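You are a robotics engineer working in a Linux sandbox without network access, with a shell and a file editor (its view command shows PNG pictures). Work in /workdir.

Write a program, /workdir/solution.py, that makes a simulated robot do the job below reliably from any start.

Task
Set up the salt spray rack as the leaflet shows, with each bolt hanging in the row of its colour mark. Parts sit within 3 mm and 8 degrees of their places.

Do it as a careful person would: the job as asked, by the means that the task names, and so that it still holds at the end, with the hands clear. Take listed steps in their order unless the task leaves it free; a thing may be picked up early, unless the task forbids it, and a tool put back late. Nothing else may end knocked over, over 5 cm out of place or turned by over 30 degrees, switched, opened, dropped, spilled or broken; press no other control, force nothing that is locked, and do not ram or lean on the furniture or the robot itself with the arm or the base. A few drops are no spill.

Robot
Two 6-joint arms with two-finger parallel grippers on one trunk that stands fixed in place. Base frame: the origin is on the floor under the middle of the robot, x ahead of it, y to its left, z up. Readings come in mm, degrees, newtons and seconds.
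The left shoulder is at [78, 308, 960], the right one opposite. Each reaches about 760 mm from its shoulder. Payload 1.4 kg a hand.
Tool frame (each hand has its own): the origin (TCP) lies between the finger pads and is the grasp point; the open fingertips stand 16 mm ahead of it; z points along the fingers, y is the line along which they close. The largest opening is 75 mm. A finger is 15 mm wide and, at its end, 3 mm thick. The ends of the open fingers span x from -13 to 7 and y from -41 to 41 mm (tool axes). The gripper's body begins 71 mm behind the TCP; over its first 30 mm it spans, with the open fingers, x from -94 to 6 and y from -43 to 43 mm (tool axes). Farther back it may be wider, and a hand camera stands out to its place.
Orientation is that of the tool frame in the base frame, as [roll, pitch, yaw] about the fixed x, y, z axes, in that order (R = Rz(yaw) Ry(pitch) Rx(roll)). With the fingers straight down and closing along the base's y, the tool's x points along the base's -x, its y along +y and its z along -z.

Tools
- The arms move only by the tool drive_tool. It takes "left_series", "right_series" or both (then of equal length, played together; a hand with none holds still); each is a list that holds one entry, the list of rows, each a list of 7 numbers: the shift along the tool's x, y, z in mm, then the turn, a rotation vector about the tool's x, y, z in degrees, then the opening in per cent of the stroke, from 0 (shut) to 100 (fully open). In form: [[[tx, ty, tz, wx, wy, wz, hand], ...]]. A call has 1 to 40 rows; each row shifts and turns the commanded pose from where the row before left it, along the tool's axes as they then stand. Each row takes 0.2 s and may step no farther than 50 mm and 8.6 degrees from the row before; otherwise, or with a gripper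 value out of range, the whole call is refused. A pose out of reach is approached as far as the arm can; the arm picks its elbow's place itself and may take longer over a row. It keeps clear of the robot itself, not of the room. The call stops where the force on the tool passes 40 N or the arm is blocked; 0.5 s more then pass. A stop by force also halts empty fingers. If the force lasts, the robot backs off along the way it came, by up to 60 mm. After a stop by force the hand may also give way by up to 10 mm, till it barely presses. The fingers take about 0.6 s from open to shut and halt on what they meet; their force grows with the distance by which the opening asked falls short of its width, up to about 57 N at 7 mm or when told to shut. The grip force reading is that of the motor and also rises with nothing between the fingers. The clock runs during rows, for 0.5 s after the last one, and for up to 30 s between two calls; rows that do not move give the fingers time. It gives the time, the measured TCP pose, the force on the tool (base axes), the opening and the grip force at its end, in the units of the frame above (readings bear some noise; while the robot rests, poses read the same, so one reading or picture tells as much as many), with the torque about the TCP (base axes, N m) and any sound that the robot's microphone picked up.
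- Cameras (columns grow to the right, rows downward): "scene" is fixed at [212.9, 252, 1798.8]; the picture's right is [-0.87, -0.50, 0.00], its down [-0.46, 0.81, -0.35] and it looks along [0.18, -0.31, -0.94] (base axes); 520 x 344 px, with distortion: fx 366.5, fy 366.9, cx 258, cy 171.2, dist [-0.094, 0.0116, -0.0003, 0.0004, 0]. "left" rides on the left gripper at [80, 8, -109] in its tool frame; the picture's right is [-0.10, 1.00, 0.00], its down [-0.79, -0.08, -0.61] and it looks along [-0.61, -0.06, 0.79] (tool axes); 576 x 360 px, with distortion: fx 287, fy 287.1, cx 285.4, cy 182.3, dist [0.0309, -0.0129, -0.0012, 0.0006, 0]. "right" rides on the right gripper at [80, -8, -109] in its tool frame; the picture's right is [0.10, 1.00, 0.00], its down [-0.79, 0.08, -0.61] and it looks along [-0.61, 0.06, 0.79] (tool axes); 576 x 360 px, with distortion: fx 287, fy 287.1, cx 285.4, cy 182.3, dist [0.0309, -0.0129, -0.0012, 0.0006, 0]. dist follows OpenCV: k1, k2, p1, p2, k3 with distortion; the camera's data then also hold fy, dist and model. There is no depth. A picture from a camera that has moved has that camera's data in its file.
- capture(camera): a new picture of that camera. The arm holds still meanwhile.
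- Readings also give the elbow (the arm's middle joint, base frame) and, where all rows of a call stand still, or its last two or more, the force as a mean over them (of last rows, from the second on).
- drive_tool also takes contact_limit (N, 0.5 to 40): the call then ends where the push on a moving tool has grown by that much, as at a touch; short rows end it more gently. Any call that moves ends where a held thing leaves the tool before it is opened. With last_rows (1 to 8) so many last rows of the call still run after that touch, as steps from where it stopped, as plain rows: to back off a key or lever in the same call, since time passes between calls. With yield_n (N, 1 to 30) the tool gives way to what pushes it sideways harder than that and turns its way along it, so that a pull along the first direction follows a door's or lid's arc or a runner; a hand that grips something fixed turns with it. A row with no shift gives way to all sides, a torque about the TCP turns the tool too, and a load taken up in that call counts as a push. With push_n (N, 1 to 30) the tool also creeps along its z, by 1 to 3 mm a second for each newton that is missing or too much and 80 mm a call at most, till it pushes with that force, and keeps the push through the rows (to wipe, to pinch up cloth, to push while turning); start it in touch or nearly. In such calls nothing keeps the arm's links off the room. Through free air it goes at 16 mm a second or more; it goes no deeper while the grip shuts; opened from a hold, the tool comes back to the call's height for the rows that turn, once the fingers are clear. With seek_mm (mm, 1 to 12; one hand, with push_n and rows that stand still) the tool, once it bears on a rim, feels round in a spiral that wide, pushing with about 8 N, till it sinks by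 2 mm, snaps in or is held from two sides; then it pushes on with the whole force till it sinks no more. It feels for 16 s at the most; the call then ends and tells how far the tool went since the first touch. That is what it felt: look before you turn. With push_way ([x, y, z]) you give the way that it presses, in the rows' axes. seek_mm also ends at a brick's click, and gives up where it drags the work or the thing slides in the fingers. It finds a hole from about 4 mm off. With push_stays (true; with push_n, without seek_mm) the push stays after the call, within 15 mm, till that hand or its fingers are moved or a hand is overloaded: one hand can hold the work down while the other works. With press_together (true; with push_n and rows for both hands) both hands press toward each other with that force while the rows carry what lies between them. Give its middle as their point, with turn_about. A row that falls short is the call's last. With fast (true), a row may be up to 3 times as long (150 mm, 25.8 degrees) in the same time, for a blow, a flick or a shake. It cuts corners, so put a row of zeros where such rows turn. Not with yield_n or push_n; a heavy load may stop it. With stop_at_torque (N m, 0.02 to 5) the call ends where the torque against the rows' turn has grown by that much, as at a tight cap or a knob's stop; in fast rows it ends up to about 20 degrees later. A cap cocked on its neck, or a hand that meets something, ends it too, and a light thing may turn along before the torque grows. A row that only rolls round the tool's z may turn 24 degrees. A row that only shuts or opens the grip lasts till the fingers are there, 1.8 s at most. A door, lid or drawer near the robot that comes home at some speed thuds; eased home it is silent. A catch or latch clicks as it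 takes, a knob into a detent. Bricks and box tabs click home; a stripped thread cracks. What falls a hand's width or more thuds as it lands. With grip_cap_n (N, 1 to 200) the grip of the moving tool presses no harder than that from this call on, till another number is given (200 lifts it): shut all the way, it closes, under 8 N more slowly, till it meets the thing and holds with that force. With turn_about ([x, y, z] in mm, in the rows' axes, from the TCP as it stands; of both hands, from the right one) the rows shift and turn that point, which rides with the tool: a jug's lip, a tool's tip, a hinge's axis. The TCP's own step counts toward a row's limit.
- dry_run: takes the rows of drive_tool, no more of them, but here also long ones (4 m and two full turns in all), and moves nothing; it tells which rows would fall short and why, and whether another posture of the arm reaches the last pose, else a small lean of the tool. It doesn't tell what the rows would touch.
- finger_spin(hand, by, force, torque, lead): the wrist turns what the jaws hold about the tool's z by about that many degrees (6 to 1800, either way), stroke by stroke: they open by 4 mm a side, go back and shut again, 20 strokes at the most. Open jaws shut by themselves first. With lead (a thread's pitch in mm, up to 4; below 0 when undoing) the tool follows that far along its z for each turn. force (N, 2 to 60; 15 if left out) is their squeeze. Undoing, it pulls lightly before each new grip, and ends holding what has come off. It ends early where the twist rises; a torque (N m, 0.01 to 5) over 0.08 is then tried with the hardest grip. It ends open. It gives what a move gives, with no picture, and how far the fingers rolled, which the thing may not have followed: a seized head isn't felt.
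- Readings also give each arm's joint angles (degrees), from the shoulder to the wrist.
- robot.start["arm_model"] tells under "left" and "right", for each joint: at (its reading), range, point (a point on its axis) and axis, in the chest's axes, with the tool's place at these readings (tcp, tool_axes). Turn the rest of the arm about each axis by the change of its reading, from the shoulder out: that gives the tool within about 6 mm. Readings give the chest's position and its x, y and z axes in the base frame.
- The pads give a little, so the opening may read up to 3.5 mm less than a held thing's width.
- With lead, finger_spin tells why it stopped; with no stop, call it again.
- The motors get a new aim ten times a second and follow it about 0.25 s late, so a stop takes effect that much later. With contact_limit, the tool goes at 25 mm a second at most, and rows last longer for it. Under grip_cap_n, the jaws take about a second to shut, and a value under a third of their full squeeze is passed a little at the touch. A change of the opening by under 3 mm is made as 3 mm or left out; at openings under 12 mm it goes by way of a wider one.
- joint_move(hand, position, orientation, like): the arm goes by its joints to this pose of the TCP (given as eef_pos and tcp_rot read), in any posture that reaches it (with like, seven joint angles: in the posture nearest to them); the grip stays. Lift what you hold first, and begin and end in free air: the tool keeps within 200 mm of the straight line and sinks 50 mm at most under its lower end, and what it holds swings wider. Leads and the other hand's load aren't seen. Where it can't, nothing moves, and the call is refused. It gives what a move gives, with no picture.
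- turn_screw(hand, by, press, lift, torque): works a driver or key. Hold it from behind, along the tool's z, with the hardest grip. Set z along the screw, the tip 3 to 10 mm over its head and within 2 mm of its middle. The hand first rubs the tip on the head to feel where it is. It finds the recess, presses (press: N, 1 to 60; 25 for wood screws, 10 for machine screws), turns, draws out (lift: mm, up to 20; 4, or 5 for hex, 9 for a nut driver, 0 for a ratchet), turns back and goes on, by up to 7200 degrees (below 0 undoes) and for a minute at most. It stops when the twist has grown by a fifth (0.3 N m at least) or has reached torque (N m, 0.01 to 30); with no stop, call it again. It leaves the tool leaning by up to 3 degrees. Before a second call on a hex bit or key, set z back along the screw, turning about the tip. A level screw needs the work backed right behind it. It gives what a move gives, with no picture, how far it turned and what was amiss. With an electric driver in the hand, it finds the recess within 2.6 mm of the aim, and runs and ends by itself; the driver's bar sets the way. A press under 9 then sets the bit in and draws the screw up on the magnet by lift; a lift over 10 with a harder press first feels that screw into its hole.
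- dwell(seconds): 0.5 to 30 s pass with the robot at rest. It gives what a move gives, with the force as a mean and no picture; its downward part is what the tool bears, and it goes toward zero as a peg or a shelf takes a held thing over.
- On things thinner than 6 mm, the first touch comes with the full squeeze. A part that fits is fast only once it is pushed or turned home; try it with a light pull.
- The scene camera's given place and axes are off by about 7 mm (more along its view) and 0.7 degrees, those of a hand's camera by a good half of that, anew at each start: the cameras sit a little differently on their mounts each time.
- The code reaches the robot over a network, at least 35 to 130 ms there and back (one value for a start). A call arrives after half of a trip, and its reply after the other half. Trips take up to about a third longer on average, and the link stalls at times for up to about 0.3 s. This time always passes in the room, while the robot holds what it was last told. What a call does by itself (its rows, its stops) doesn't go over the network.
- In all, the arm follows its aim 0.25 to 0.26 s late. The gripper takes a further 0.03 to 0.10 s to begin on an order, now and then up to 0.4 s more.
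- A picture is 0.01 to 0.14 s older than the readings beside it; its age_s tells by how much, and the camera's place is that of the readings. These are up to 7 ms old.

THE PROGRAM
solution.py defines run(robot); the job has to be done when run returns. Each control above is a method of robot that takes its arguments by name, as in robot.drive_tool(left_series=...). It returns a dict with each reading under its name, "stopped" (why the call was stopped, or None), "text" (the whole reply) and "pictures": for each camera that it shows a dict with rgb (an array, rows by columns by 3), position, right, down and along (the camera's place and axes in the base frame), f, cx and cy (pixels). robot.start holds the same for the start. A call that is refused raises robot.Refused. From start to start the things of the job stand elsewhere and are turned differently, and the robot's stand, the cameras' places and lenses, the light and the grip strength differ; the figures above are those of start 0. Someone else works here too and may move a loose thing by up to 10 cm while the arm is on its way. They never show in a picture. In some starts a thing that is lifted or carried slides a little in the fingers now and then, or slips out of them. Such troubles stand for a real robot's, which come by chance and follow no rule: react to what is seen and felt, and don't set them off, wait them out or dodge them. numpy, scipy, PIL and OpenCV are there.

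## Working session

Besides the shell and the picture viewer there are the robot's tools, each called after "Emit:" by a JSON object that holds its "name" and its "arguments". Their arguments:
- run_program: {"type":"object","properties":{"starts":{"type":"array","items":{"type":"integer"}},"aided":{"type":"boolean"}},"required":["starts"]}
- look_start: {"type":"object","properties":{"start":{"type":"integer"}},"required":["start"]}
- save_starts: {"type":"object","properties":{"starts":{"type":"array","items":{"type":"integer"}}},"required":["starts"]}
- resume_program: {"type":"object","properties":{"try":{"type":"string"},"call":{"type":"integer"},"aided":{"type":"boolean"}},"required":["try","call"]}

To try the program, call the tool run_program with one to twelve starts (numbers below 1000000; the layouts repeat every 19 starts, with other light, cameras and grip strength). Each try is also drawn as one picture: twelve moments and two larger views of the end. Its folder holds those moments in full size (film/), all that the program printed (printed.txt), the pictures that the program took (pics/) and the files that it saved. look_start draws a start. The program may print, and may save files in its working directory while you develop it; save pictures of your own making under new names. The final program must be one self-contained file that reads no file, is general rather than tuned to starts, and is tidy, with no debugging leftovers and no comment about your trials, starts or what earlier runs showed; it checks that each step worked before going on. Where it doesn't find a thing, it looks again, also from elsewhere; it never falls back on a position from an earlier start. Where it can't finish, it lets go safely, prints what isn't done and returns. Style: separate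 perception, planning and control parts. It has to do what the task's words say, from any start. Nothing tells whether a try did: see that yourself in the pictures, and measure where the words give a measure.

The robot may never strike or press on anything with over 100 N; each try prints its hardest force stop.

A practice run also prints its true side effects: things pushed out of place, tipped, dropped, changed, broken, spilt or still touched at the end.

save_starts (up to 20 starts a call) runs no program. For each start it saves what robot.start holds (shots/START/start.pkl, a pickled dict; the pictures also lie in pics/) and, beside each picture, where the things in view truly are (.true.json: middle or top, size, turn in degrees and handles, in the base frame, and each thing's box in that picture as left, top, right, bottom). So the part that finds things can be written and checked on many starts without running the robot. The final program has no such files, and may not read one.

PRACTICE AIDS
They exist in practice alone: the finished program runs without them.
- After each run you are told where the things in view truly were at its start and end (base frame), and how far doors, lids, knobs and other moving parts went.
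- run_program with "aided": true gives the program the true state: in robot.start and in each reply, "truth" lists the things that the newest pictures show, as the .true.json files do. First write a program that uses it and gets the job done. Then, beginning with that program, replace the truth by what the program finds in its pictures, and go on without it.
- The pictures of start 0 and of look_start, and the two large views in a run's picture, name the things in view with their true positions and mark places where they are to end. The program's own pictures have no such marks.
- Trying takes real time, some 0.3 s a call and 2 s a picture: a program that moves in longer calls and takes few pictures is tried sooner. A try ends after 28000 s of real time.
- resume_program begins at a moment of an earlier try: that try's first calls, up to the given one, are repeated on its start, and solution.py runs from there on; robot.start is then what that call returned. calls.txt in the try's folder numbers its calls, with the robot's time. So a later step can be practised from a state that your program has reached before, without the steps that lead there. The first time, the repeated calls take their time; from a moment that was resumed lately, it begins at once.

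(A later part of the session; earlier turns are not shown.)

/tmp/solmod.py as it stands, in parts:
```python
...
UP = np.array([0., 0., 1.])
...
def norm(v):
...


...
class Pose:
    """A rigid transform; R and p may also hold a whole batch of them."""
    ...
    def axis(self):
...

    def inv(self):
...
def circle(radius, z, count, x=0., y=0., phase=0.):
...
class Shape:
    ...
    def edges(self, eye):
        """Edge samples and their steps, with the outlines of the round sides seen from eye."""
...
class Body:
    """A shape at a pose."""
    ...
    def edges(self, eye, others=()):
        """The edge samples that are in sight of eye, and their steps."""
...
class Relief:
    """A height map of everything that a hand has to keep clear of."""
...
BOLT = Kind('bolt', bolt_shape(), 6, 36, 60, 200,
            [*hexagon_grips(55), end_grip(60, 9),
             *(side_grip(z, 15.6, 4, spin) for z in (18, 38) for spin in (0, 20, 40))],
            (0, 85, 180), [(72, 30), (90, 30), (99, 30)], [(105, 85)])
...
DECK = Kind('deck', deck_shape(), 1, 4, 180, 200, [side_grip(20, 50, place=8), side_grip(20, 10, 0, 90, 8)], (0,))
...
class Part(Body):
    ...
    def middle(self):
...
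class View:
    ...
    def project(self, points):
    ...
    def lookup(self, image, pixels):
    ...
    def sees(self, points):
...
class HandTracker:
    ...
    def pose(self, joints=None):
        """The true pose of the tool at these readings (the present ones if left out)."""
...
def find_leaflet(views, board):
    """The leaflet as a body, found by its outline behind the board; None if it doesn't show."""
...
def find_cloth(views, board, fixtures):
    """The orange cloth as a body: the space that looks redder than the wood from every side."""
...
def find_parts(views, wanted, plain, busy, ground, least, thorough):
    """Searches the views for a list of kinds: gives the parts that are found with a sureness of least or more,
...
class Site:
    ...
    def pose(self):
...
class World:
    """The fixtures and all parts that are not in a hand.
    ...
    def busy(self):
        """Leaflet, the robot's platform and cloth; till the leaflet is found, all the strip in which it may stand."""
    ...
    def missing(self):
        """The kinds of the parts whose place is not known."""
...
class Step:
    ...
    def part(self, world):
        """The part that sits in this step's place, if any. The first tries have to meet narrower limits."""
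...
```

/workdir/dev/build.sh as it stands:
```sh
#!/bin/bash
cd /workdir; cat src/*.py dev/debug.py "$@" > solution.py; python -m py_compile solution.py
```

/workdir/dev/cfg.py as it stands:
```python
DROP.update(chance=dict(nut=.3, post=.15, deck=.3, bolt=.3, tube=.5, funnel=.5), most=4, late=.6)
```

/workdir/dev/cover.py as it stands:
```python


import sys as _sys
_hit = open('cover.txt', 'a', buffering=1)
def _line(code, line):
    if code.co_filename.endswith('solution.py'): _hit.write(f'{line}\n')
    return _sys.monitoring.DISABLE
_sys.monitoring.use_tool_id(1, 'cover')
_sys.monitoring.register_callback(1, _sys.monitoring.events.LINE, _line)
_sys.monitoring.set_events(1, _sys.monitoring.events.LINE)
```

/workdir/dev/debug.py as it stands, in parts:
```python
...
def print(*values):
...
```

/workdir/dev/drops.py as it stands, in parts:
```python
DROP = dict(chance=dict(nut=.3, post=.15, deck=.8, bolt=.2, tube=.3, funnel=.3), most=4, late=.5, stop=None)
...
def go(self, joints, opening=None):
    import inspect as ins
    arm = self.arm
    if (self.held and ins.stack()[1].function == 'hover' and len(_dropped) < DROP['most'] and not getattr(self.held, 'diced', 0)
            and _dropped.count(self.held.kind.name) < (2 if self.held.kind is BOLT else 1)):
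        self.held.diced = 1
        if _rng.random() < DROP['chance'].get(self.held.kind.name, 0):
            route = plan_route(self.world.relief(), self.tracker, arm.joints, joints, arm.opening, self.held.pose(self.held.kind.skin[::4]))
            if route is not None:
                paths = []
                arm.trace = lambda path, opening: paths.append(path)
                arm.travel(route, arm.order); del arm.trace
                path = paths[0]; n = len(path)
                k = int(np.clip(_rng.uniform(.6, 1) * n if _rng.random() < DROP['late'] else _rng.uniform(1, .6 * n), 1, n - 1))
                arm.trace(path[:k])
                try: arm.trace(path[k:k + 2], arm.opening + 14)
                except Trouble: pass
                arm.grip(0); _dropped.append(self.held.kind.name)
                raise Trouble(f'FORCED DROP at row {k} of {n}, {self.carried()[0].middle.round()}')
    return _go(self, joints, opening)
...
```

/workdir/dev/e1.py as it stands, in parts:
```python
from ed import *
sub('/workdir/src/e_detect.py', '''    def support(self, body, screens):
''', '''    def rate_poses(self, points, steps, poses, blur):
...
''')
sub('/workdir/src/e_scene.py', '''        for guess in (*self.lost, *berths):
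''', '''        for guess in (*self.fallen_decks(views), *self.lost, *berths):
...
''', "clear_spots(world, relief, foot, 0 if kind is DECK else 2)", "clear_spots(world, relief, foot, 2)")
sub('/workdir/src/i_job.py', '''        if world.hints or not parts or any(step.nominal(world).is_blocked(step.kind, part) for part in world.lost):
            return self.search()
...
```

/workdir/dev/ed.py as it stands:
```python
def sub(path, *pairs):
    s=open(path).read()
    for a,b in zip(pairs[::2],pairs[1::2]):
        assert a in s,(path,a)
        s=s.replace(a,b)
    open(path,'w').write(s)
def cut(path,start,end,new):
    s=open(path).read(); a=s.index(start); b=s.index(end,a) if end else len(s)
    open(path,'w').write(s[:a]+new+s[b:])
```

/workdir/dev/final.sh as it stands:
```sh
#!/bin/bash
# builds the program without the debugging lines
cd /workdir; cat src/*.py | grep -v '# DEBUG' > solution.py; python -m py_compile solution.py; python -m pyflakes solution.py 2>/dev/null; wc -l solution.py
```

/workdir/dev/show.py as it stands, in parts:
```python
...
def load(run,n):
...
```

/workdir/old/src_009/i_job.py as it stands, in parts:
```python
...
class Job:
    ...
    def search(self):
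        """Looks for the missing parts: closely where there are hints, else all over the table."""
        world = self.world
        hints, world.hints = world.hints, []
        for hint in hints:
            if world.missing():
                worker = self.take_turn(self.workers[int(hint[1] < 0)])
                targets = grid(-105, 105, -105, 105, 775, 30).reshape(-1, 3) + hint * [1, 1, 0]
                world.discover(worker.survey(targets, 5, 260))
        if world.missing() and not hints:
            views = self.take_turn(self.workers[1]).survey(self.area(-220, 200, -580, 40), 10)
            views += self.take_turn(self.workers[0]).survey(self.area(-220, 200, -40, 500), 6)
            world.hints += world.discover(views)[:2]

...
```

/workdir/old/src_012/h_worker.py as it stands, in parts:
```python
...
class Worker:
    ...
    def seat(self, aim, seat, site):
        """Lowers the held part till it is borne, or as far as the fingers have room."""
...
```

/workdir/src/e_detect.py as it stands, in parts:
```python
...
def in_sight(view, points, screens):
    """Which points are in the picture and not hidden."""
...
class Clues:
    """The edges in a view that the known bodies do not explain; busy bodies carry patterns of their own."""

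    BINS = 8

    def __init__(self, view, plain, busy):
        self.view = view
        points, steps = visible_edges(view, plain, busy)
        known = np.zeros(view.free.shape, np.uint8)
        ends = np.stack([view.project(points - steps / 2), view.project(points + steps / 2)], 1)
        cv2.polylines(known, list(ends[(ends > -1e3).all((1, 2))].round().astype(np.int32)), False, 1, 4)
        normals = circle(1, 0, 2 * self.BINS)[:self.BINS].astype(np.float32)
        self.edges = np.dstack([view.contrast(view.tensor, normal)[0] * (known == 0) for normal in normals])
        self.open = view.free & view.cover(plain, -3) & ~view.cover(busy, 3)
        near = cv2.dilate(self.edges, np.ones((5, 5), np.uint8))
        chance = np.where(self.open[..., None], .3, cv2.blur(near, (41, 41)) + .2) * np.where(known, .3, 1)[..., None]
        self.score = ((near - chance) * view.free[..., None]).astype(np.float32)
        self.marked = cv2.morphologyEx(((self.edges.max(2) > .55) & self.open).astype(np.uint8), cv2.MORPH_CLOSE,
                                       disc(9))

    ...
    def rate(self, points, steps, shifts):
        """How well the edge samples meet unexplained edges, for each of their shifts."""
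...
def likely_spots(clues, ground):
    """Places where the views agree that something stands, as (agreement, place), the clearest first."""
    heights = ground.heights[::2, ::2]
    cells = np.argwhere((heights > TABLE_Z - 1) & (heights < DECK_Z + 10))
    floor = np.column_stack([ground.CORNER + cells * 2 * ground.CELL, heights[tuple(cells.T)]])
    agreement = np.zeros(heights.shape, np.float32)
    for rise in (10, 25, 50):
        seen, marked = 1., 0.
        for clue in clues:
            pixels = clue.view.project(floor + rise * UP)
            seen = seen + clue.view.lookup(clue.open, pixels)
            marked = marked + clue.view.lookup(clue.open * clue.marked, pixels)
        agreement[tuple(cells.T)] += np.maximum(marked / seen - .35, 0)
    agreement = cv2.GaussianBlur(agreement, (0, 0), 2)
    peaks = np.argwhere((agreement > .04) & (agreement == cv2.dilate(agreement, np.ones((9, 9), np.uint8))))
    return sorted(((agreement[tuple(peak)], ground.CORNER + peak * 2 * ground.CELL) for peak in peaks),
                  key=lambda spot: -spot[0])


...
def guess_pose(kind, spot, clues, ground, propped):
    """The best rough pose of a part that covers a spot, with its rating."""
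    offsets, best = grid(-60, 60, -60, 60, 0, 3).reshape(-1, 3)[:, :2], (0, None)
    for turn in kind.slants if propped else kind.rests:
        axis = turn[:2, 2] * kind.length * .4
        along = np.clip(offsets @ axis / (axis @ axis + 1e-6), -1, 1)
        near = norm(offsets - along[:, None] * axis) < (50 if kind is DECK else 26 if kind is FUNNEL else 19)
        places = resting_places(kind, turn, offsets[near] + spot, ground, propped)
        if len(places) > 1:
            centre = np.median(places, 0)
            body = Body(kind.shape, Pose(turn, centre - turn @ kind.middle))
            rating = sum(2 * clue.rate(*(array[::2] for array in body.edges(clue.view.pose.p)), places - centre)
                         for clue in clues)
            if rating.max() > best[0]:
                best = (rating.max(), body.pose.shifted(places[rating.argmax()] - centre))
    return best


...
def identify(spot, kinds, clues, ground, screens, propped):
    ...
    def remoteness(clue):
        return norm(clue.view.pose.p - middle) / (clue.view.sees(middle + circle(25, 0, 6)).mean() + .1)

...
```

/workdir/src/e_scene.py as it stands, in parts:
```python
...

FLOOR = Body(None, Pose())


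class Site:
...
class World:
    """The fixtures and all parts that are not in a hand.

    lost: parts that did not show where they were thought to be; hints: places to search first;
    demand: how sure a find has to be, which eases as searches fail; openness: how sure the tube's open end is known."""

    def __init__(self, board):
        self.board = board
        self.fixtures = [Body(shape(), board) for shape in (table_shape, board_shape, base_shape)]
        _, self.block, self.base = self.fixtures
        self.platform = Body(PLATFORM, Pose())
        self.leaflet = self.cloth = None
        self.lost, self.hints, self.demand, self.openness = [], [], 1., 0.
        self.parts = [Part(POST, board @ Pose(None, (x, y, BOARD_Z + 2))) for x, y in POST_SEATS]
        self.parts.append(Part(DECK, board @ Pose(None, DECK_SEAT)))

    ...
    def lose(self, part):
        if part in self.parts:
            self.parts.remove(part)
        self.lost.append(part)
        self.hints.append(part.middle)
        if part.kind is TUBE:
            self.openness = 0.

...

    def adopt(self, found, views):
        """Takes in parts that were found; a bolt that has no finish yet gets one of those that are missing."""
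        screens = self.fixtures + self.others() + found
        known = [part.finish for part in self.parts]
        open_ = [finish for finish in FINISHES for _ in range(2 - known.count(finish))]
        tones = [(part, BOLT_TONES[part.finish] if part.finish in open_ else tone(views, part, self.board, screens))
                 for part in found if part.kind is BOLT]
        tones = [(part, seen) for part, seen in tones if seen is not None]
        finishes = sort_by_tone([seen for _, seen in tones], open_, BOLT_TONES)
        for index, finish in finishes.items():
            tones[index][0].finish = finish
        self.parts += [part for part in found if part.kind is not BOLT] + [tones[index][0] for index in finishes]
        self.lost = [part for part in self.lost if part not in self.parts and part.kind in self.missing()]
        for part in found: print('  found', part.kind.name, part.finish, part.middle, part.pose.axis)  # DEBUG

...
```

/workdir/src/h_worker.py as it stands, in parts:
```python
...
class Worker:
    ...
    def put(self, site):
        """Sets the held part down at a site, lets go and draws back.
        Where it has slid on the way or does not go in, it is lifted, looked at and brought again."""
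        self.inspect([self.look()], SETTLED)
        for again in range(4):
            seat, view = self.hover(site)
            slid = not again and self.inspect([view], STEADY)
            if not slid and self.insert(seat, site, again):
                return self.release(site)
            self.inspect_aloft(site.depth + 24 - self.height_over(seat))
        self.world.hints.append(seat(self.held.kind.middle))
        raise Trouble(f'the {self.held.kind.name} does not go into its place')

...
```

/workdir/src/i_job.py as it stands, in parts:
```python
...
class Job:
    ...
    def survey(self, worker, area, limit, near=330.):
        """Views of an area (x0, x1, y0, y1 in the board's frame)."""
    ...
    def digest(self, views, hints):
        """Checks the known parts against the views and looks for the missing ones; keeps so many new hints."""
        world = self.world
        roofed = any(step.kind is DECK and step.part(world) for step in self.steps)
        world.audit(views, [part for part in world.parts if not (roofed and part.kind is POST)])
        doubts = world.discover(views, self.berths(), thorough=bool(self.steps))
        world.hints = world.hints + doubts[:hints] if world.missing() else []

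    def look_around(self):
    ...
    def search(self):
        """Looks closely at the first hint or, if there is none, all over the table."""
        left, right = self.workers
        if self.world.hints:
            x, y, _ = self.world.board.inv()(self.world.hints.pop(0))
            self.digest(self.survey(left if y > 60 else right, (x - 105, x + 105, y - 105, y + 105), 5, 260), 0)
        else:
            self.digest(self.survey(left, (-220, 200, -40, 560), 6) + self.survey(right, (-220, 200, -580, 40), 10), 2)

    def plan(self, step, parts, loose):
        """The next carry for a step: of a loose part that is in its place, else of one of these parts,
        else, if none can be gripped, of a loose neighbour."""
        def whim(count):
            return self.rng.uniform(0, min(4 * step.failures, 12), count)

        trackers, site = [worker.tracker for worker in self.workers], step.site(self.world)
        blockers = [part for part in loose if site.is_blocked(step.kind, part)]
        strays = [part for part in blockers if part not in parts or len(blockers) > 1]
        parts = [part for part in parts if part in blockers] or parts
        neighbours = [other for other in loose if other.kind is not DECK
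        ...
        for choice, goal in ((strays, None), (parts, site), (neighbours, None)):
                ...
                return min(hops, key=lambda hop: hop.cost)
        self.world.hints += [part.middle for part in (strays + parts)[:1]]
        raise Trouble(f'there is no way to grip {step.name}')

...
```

View /workdir/v/a.png

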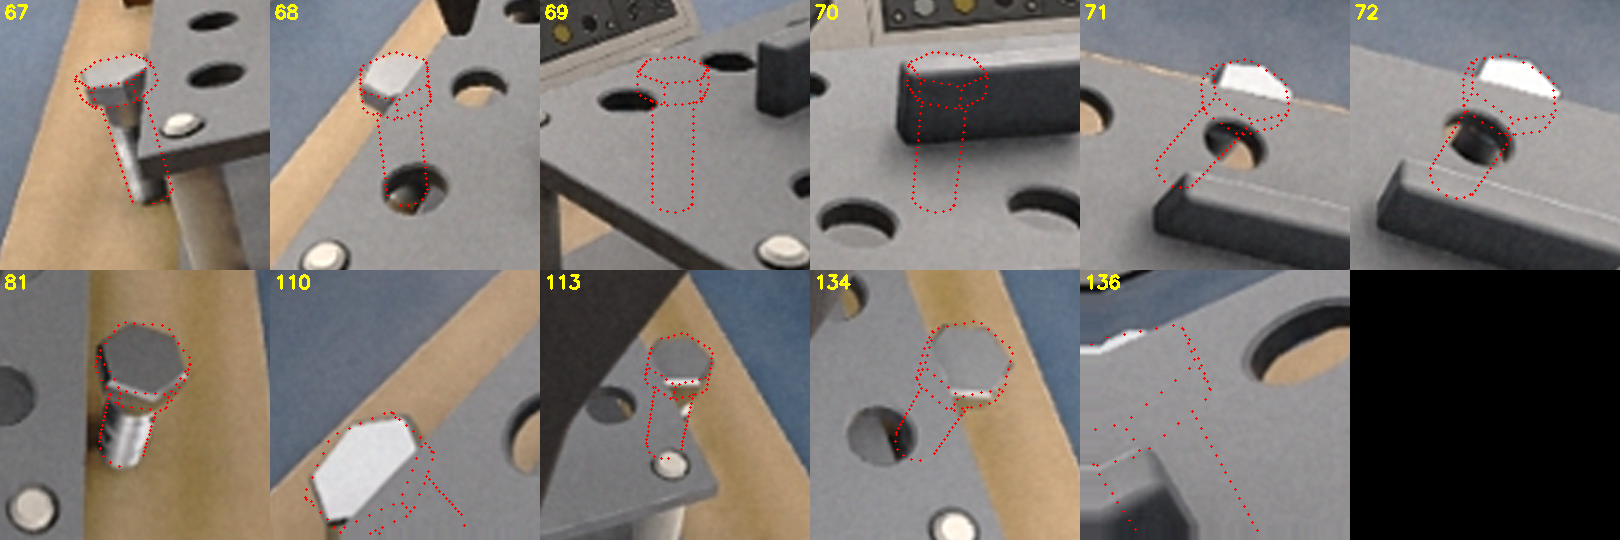

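```bash
cd /workdir/dev; cat lib.py; cat > s1.py <<'E'
# replays the recorded searches for lost parts
from show import *
import lib, re, glob, os, time, io, contextlib
def groups(run):
    text=open(f'/workdir/runs/{run}/log.txt').read()
    for block in text.split('\nSTEP')[1:]:
        if 'examine' in block and ' hop ' not in block:
            yield [int(n) for n,s in re.findall(r'look (\d+) \w t \S+ (\S+)',block) if float(s)>.35], re.findall(r'found (\w+) \w+ \[(.*?)\]',block), block.split('\n')[0]
def world_of(run):
    text=open(f'/workdir/runs/{run}/log.txt').read().split('\nSTEP')[0]
    n=min(len(re.findall(r'look \d+',text)),12)
    vs=[load(run,k) for k in range(1,n+1)]
    w=World(vs[0].board); w.leaflet=find_leaflet(vs,w.board); w.cloth=find_cloth(vs,w.board,w.fixtures)
    return w
if __name__=='__main__':
    most=int(sys.argv[1])
    for run in sys.argv[2:]:
        w=None
        for ns,found,title in list(groups(run))[:most]:
            w=w or world_of(run)
            vs=[load(run,n) for n in ns]; w.parts=vs[-1].parts
            if not w.missing(): continue
            ground=Relief(w.fixtures+w.busy[:1]+[p for p in w.parts if p.kind is DECK])
            t=time.time(); out=io.StringIO()
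            with contextlib.redirect_stdout(out): got,doubts=find_parts(vs,w.missing(),w.fixtures+w.parts,w.busy,ground,.9,True)
            print(run,ns[0],len(ns),[k.name for k in w.missing()],'| then:',[(k,np.array(p.split(),float).round()) for k,p in found],'| now:',[(p.kind.name,p.middle.round(),p.pose.axis[2].round(1)) for p in got],'doubts',[d[:2].astype(int).tolist() for d in doubts[:3]],round(time.time()-t),'s',flush=True)
            if '-v' in os.environ.get('V',''): print(out.getvalue())
E
python s1.py 12 033_start120 029_start160 2>&1 | cut -c1-260
```

```text
import glob,pickle,sys,os
SRC=''.join(open(f).read() for f in sorted(glob.glob('/workdir/src/*.py')))
open('/tmp/solmod.py','w').write(SRC); sys.path.insert(0,'/tmp')
from solmod import *
from mont import mont
np.set_printoptions(precision=2,suppress=True,linewidth=170)
def rpy(a): return Rotation.from_euler('xyz',a,degrees=True).as_matrix()
def overlay(v,P,sc=1,col=(0,0,255),im=None):
    if im is None: im=cv2.resize(v.rgb[...,::-1],None,fx=sc,fy=sc,interpolation=cv2.INTER_CUBIC)
    uv=v.project(P)
    for u in uv[v.lookup(v.free,uv)]: cv2.circle(im,tuple(np.round((u+.5)*sc-.5).astype(int)),0 if sc<2 else 1,col,-1)
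    return im
def flip(im): return np.ascontiguousarray(im[::-1,::-1])
033_start120 16 5 ['nut'] | then: [('nut', array([ 450., -263.,  775.]))] | now: [('nut', array([ 450., -263.,  775.]), np.float64(1.0))] doubts [[276, -412], [476, -580], [276, -304]] 1 s
033_start120 67 5 ['bolt'] | then: [] | now: [] doubts [[284, -292], [276, -384], [756, 160]] 3 s
033_start120 72 16 ['bolt'] | then: [] | now: [] doubts [[544, -564], [540, -600], [488, -608]] 12 s
033_start120 88 5 ['bolt'] | then: [] | now: [] doubts [[544, -600], [520, -556], [840, -388]] 9 s
033_start120 93 5 ['bolt'] | then: [] | now: [] doubts [[596, -592], [540, -560], [548, -600]] 10 s
033_start120 98 16 ['bolt'] | then: [] | now: [] doubts [[540, -568], [456, 160], [500, -604]] 12 s
033_start120 114 5 ['bolt'] | then: [] | now: [] doubts [[552, -568], [544, -604], [752, -420]] 9 s
033_start120 119 5 ['bolt'] | then: [] | now: [] doubts [[572, -576], [516, -608], [752, -556]] 10 s
033_start120 124 16 ['bolt'] | then: [] | now: [] doubts [[544, -560], [472, 156], [588, -584]] 12 s
033_start120 140 5 ['bolt'] | then: [] | now: [] doubts [[544, -600], [492, -564], [588, -596]] 10 s
033_start120 145 5 ['bolt'] | then: [] | now: [] doubts [[460, 120], [468, 164], [288, -276]] 7 s
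033_start120 150 16 ['bolt'] | then: [] | now: [] doubts [[548, -564], [532, -600], [264, -312]] 12 s
029_start160 44 5 ['post'] | then: [('post', array([235., 169., 753.]))] | now: [('post', array([235., 169., 753.]), np.float64(-0.1))] doubts [[540, -252], [516, -212], [240, -296]] 2 s
029_start160 63 4 ['deck'] | then: [('deck', array([433., 100., 802.]))] | now: [] doubts [[388, 144], [436, 112], [540, -252]] 2 s
029_start160 68 5 ['post'] | then: [] | now: [] doubts [[400, 180], [548, -324], [228, -440]] 3 s
029_start160 102 5 ['bolt'] | then: [('bolt', array([ 487., -137.,  788.]))] | now: [('bolt', array([ 487., -137.,  788.]), np.float64(1.0))] doubts [] 1 s
029_start160 115 5 ['bolt'] | then: [] | now: [] doubts [[364, -120], [444, 200], [560, -300]] 7 s
029_start160 120 16 ['bolt'] | then: [] | now: [] doubts [[500, -536], [448, -536], [364, -120]] 12 s
029_start160 136 5 ['bolt'] | then: [] | now: [] doubts [[508, -536], [532, -520], [564, -532]] 9 s
029_start160 141 5 ['bolt'] | then: [] | now: [] doubts [[364, -120], [464, -484], [416, -508]] 4 s
029_start160 151 16 ['bolt'] | then: [] | now: [] doubts [[528, -524], [420, 224], [228, -440]] 12 s
029_start160 167 5 ['bolt'] | then: [] | now: [] doubts [[364, -120], [428, 172], [460, 208]] 8 s
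029_start160 172 5 ['bolt'] | then: [] | now: [] doubts [[496, -492], [484, -536], [464, -496]] 11 s
029_start160 177 16 ['bolt'] | then: [] | now: [] doubts [[492, -500], [364, -120], [484, -536]] 13 s
```

```bash
cd /workdir/dev; cp -r ../src ../old/src_033; (python s1.py 4 029_start153 029_start157 029_start165 029_start170 029_start154 033_start216 033_start115 033_start116 033_start119 033_start123 > /tmp/old.txt 2>&1 &) ; sleep 5; python - <<'E'
from ed import *
S='/workdir/src/'
sub(S+'e_detect.py','''    """The edges in a view that the known bodies do not explain; busy bodies carry patterns of their own."""''',
'''    """The edges in a view that the known bodies do not explain; busy bodies carry patterns of their own.

    roofs: the known bodies that are large enough to hide a whole part."""''',
'''        self.view = view
        points, steps = visible_edges''','''        self.view, self.roofs = view, [body for body in plain if body.shape is DECK.shape]
        points, steps = visible_edges''',
'''        seen, marked = 1., 0.
        for clue in clues:
            pixels = clue.view.project(floor + rise * UP)
            seen = seen + clue.view.lookup(clue.open, pixels)
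            marked = marked + clue.view.lookup(clue.open * clue.marked, pixels)
''','''        points, seen, marked = floor + rise * UP, 1., 0.
        for clue in clues:
            pixels = clue.view.project(points)
            shows = clue.view.lookup(clue.open, pixels) & in_sight(clue.view, points, clue.roofs)
            seen, marked = seen + shows, marked + shows * clue.view.lookup(clue.marked, pixels)
''',
'''            rating = sum(2 * clue.rate(*(array[::2] for array in body.edges(clue.view.pose.p)), places - centre)
                         for clue in clues)''','''            rating = 0
            for clue in clues:
                points, steps = body.edges(clue.view.pose.p, clue.roofs)
                rating = rating + 2 * clue.rate(points[::2], steps[::2], places - centre)''',
'''        return norm(clue.view.pose.p - middle) / (clue.view.sees(middle + circle(25, 0, 6)).mean() + .1)''',
'''        shown = in_sight(clue.view, middle + circle(25, 0, 6), clue.roofs).mean()
        return norm(clue.view.pose.p - middle) / (shown + .1)''')
E
V=-v python s1.py 3 033_start120 2>&1 | grep -vE "None 0.0" | cut -c1-260; python s1.py 12 029_start160 2>&1 | cut -c1-260
```

```text
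033_start120 16 5 ['nut'] | then: [('nut', array([ 450., -263.,  775.]))] | now: [('nut', array([ 450., -263.,  775.]), np.float64(1.0))] doubts [[276, -412], [476, -580], [276, -304]] 1 s
  examine [ 444. -264.] False nut 1.45 48 (array([ 449.78, -263.25,  774.83]), array([ 0.  , -0.03,  1.  ]))
  examine [ 276. -412.] False nut 0.23 2 (array([ 275.  , -410.89,  748.79]), array([-0.2 , -0.6 ,  0.77]))

033_start120 67 5 ['bolt'] | then: [] | now: [] doubts [[532, -112], [284, -292], [276, -384]] 5 s
  examine [ 532. -112.] False bolt 0.58 16 (array([ 526.74, -109.84,  786.93]), array([ 0.02, -0.03,  1.  ]))
  examine [ 532. -112.] True bolt 0.61 16 (array([ 526.48, -108.57,  787.42]), array([ 0.02, -0.07,  1.  ]))

033_start120 72 16 ['bolt'] | then: [] | now: [] doubts [[544, -564], [540, -600], [488, -608]] 13 s
  examine [ 544. -564.] False bolt 0.41 2 (array([ 535.65, -564.33,  743.85]), array([0.91, 0.41, 0.08]))
  examine [ 540. -600.] False bolt 0.47 1 (array([ 546.54, -579.16,  750.5 ]), array([0.82, 0.57, 0.11]))
  examine [ 488. -608.] False bolt 0.37 1 (array([ 485.97, -587.26,  748.11]), array([-0.54, -0.84,  0.04]))
  examine [ 512. -672.] False bolt 0.45 1 (array([ 489.11, -642.02,  749.61]), array([-0.49,  0.87,  0.04]))
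  examine [456. 160.] False bolt 0.56 3 (array([479.04, 158.  , 765.71]), array([0.99, 0.04, 0.11]))
  examine [ 544. -564.] True bolt 0.51 2 (array([ 537.78, -564.9 ,  762.2 ]), array([ 0.64,  0.35, -0.68]))
  examine [ 540. -600.] True bolt 0.41 0 (array([ 555.26, -581.58,  750.83]), array([0.52, 0.77, 0.37]))
  examine [ 488. -608.] True bolt 0.45 1 (array([ 480.84, -572.7 ,  767.75]), array([-0.2 , -0.79, -0.58]))

029_start160 44 5 ['post'] | then: [('post', array([235., 169., 753.]))] | now: [('post', array([235., 169., 753.]), np.float64(-0.1))] doubts [[540, -252], [516, -212], [240, -296]] 2 s
029_start160 63 4 ['deck'] | then: [('deck', array([433., 100., 802.]))] | now: [] doubts [[388, 144], [436, 112], [540, -252]] 2 s
029_start160 68 5 ['post'] | then: [] | now: [] doubts [[400, 180], [548, -324], [228, -440]] 3 s
029_start160 102 5 ['bolt'] | then: [('bolt', array([ 487., -137.,  788.]))] | now: [('bolt', array([ 487., -137.,  788.]), np.float64(1.0))] doubts [[428, 160]] 1 s
029_start160 115 5 ['bolt'] | then: [] | now: [] doubts [[364, -120], [392, 172], [460, 200]] 9 s
029_start160 120 16 ['bolt'] | then: [] | now: [] doubts [[500, -536], [448, -536], [364, -120]] 14 s
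029_start160 136 5 ['bolt'] | then: [] | now: [] doubts [[508, -536], [532, -520], [564, -532]] 10 s
029_start160 141 5 ['bolt'] | then: [] | now: [] doubts [[364, -120], [464, -484], [416, -508]] 5 s
029_start160 151 16 ['bolt'] | then: [] | now: [] doubts [[364, -120], [528, -524], [428, 224]] 14 s
029_start160 167 5 ['bolt'] | then: [] | now: [] doubts [[364, -120], [428, 168], [460, 204]] 10 s
029_start160 172 5 ['bolt'] | then: [] | now: [] doubts [[496, -492], [484, -536], [464, -496]] 12 s
029_start160 177 16 ['bolt'] | then: [] | now: [] doubts [[364, -120], [492, -500], [484, -536]] 14 s
```

```bash
cd /workdir/dev; grep -n "hints" ../src/*.py; python - <<'E'
from ed import *
S='/workdir/src/'
sub(S+'e_scene.py','''FLOOR = Body(None, Pose())
''','''FLOOR = Body(None, Pose())
WIDE, CLOSE = 105., 30.
''',
'''    lost: parts that did not show where they were thought to be; hints: places to search first;
    demand: how sure a find has to be, which eases as searches fail; openness: how sure the tube's open end is known."""''',
'''    lost: parts that did not show where they were thought to be; hints: places to search first, and how widely;
    followed: the doubtful places that have had a close look; demand: how sure a find has to be, which eases as
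    searches fail; openness: how sure the tube's open end is known."""''',
'''self.lost, self.hints, self.demand, self.openness = [], [], 1., 0.''','''self.lost, self.hints, self.followed, self.demand, self.openness = [], [], [], 1., 0.''',
'''        self.hints.append(part.middle)
''','''        self.hints.append((part.middle, WIDE))
''',
'''    def adopt(self, found, views):''','''    def follow_up(self, doubts, count):
        """Takes so many of the doubtful places as hints: the clearest, if near a lost part and not followed before."""
        def rank(index):
            far = min((norm(doubts[index] - part.middle) for part in self.lost), default=0)
            return index + far / 100 + 3 * sum(norm(doubts[index] - place) < 45 for place in self.followed)

        places = [doubts[index] for index in sorted(range(len(doubts)), key=rank)[:count]]
        self.followed += places
        self.hints += [(place, CLOSE) for place in places]

    def adopt(self, found, views):''')
sub(S+'h_worker.py','self.world.hints.append(seat(self.held.kind.middle))','self.world.hints.append((seat(self.held.kind.middle), WIDE))')
sub(S+'i_job.py','''        world.hints = world.hints + doubts[:hints] if world.missing() else []
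''','''        if world.missing():
            world.follow_up(doubts, hints)
        else:
            world.hints, world.followed = [], []
''',
'''        """Looks closely at the first hint or, if there is none, all over the table."""
        left, right = self.workers
        if self.world.hints:
            x, y, _ = self.world.board.inv()(self.world.hints.pop(0))
            self.digest(self.survey(left if y > 60 else right, (x - 105, x + 105, y - 105, y + 105), 5, 260), 0)
        else:
            self.digest(self.survey(left, (-220, 200, -40, 560), 6) + self.survey(right, (-220, 200, -580, 40), 10), 2)
''','''        """Looks at the first hint or, if there is none, all over the table and next again where a part was lost."""
        world, (left, right) = self.world, self.workers
        if world.hints:
            place, reach = world.hints.pop(0)
            print('  search', place, reach)  # DEBUG
            x, y, _ = world.board.inv()(place)
            area = (x - reach, x + reach, y - reach, y + reach)
            self.digest(self.survey(left if y > 60 else right, area, 5, 190 + .7 * reach), int(reach == WIDE))
        else:
            self.digest(self.survey(left, (-220, 200, -40, 560), 6) + self.survey(right, (-220, 200, -580, 40), 10), 2)
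            world.hints += [(part.middle, WIDE) for part in world.lost[-1:]]
''',
'''self.world.hints += [part.middle for part in (strays + parts)[:1]]''','''self.world.hints += [(part.middle, WIDE) for part in (strays + parts)[:1]]''')
sub('/workdir/dev/drops.py',"(2 if self.held.kind is BOLT else 1)","(DROP.get('bolts', 2) if self.held.kind is BOLT else 1)")
E
sleep 120; cat /tmp/old.txt | cut -c1-200 | wc -l; pgrep -f s1.py
```

```text
../src/e_scene.py:37:    lost: parts that did not show where they were thought to be; hints: places to search first;
../src/e_scene.py:46:        self.lost, self.hints, self.demand, self.openness = [], [], 1., 0.
../src/e_scene.py:105:        self.hints.append(part.middle)
../src/h_worker.py:201:        self.world.hints.append(seat(self.held.kind.middle))
../src/i_job.py:82:    def digest(self, views, hints):
../src/i_job.py:83:        """Checks the known parts against the views and looks for the missing ones; keeps so many new hints."""
../src/i_job.py:88:        world.hints = world.hints + doubts[:hints] if world.missing() else []
../src/i_job.py:109:        if self.world.hints:
../src/i_job.py:110:            x, y, _ = self.world.board.inv()(self.world.hints.pop(0))
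../src/i_job.py:131:        self.world.hints += [part.middle for part in (strays + parts)[:1]]
../src/i_job.py:143:        if world.hints or not parts and all(part in world.lost or step.suits(part) for part in blockers):
33
```

```bash
cd /workdir/dev; python s1.py 4 029_start153 029_start157 029_start165 029_start170 029_start154 033_start216 033_start115 033_start116 033_start119 033_start123 > /tmp/new.txt 2>&1; paste -d'\n' <(sed 's/np.float64//g; s/array//g; s/doubts.*//' /tmp/old.txt) <(sed 's/np.float64//g; s/array//g; s/doubts.*//' /tmp/new.txt) | uniq -c | cut -c1-200
```

```text
      2 029_start153 13 5 ['nut', 'tube'] | then: [('nut', ([ 328., -193.,  747.])), ('tube', ([ 325., -245.,  782.]))] | now: [('nut', ([ 328., -193.,  747.]), (1.0)), ('tube', ([ 325., -245.,  783.]
      2 029_start153 21 5 ['nut'] | then: [('nut', ([ 463., -469.,  759.]))] | now: [('nut', ([ 463., -469.,  759.]), (1.0))] 
      2 029_start153 68 5 ['bolt'] | then: [('bolt', ([ 335., -390.,  751.]))] | now: [('bolt', ([ 335., -390.,  752.]), (0.0))] 
      2 029_start153 81 5 ['bolt'] | then: [] | now: [('bolt', ([ 340., -550.,  751.]), (0.0))] 
      2 029_start157 21 5 ['nut'] | then: [('nut', ([582., -78., 759.]))] | now: [('nut', ([582., -79., 759.]), (1.0))] 
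      2 029_start157 73 5 ['bolt'] | then: [('bolt', ([ 420., -139.,  763.]))] | now: [('bolt', ([276., -86., 751.]), (0.1))] 
      2 029_start157 78 5 ['bolt'] | then: [('bolt', ([276., -86., 751.]))] | now: [('bolt', ([276., -86., 751.]), (0.1))] 
      2 029_start165 13 5 ['nut'] | then: [] | now: [] 
      2 029_start165 18 5 ['nut'] | then: [] | now: [] 
      2 029_start165 28 16 ['nut'] | then: [] | now: [] 
      2 029_start165 44 5 ['nut'] | then: [('nut', ([ 575., -284.,  753.]))] | now: [('nut', ([ 575., -284.,  753.]), (0.9))] 
      2 029_start170 62 5 ['bolt'] | then: [] | now: [] 
      2 029_start170 67 16 ['bolt'] | then: [] | now: [] 
      2 029_start170 83 5 ['bolt'] | then: [] | now: [] 
      2 029_start170 88 5 ['bolt'] | then: [] | now: [] 
      2 029_start154 31 5 ['post'] | then: [] | now: [] 
      2 029_start154 46 16 ['post'] | then: [] | now: [] 
      2 029_start154 62 5 ['post'] | then: [] | now: [] 
      2 029_start154 67 5 ['post'] | then: [] | now: [] 
      2 033_start216 59 5 ['bolt'] | then: [('bolt', ([ 292., -411.,  751.]))] | now: [('bolt', ([ 292., -411.,  752.]), (0.1))] 
      2 033_start216 67 5 ['bolt'] | then: [('bolt', ([345.,   7., 843.]))] | now: [('bolt', ([345.,   7., 843.]), (0.1))] 
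      2 033_start115 16 5 ['nut'] | then: [('nut', ([ 516., -441.,  759.]))] | now: [('nut', ([ 516., -441.,  759.]), (1.0))] 
      2 033_start115 73 5 ['bolt'] | then: [('bolt', ([ 514., -222.,  763.]))] | now: [('bolt', ([ 514., -222.,  763.]), (0.1))] 
      2 033_start116 13 5 ['nut'] | then: [('nut', ([ 557., -265.,  747.]))] | now: [('nut', ([ 557., -265.,  747.]), (1.0))] 
      2 033_start116 21 5 ['nut'] | then: [('nut', ([ 439., -410.,  789.]))] | now: [('nut', ([ 439., -410.,  789.]), (1.0))] 
      2 033_start116 70 5 ['post'] | then: [('post', ([ 501., -257.,  760.]))] | now: [('post', ([ 501., -257.,  760.]), (0.0))] 
      2 033_start116 100 5 ['bolt'] | then: [('bolt', ([ 376., -114.,  868.]))] | now: [('bolt', ([ 376., -114.,  868.]), (1.0))] 
      2 033_start119 14 5 ['nut'] | then: [('nut', ([ 441., -447.,  747.]))] | now: [('nut', ([ 441., -447.,  747.]), (1.0))] 
      2 033_start119 41 5 ['post'] | then: [('post', ([516.,  55., 806.]))] | now: [('post', ([516.,  55., 806.]), (1.0))] 
      2 033_start123 21 5 ['nut'] | then: [('nut', ([ 472., -101.,  781.]))] | now: [('nut', ([ 472., -101.,  781.]), (-0.1))] 
      2 033_start123 50 5 ['post'] | then: [('post', ([466.,  49., 806.]))] | now: [('post', ([466.,  49., 806.]), (1.0))] 
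      2 033_start123 84 5 ['bolt'] | then: [('bolt', ([445.,  98., 868.]))] | now: [('bolt', ([445.,  98., 867.]), (1.0))] 
      2 033_start123 115 4 ['bolt'] | then: [('bolt', ([ 659., -266.,  751.]))] | now: [('bolt', ([ 659., -266.,  750.]), (0.1))] 
```

```bash
cd /workdir; echo "DROP.update(chance=dict(nut=0, post=0, deck=0, bolt=.4, tube=.8, funnel=.8), most=5, bolts=3, late=.75)" > dev/cfg.py; bash dev/final.sh; python dev/unused.py; awk 'length>120' solution.py; cp solution.py old/final_034.py; bash dev/build.sh dev/drops.py dev/cfg.py dev/cover.py
```

```text
2418 solution.py
```

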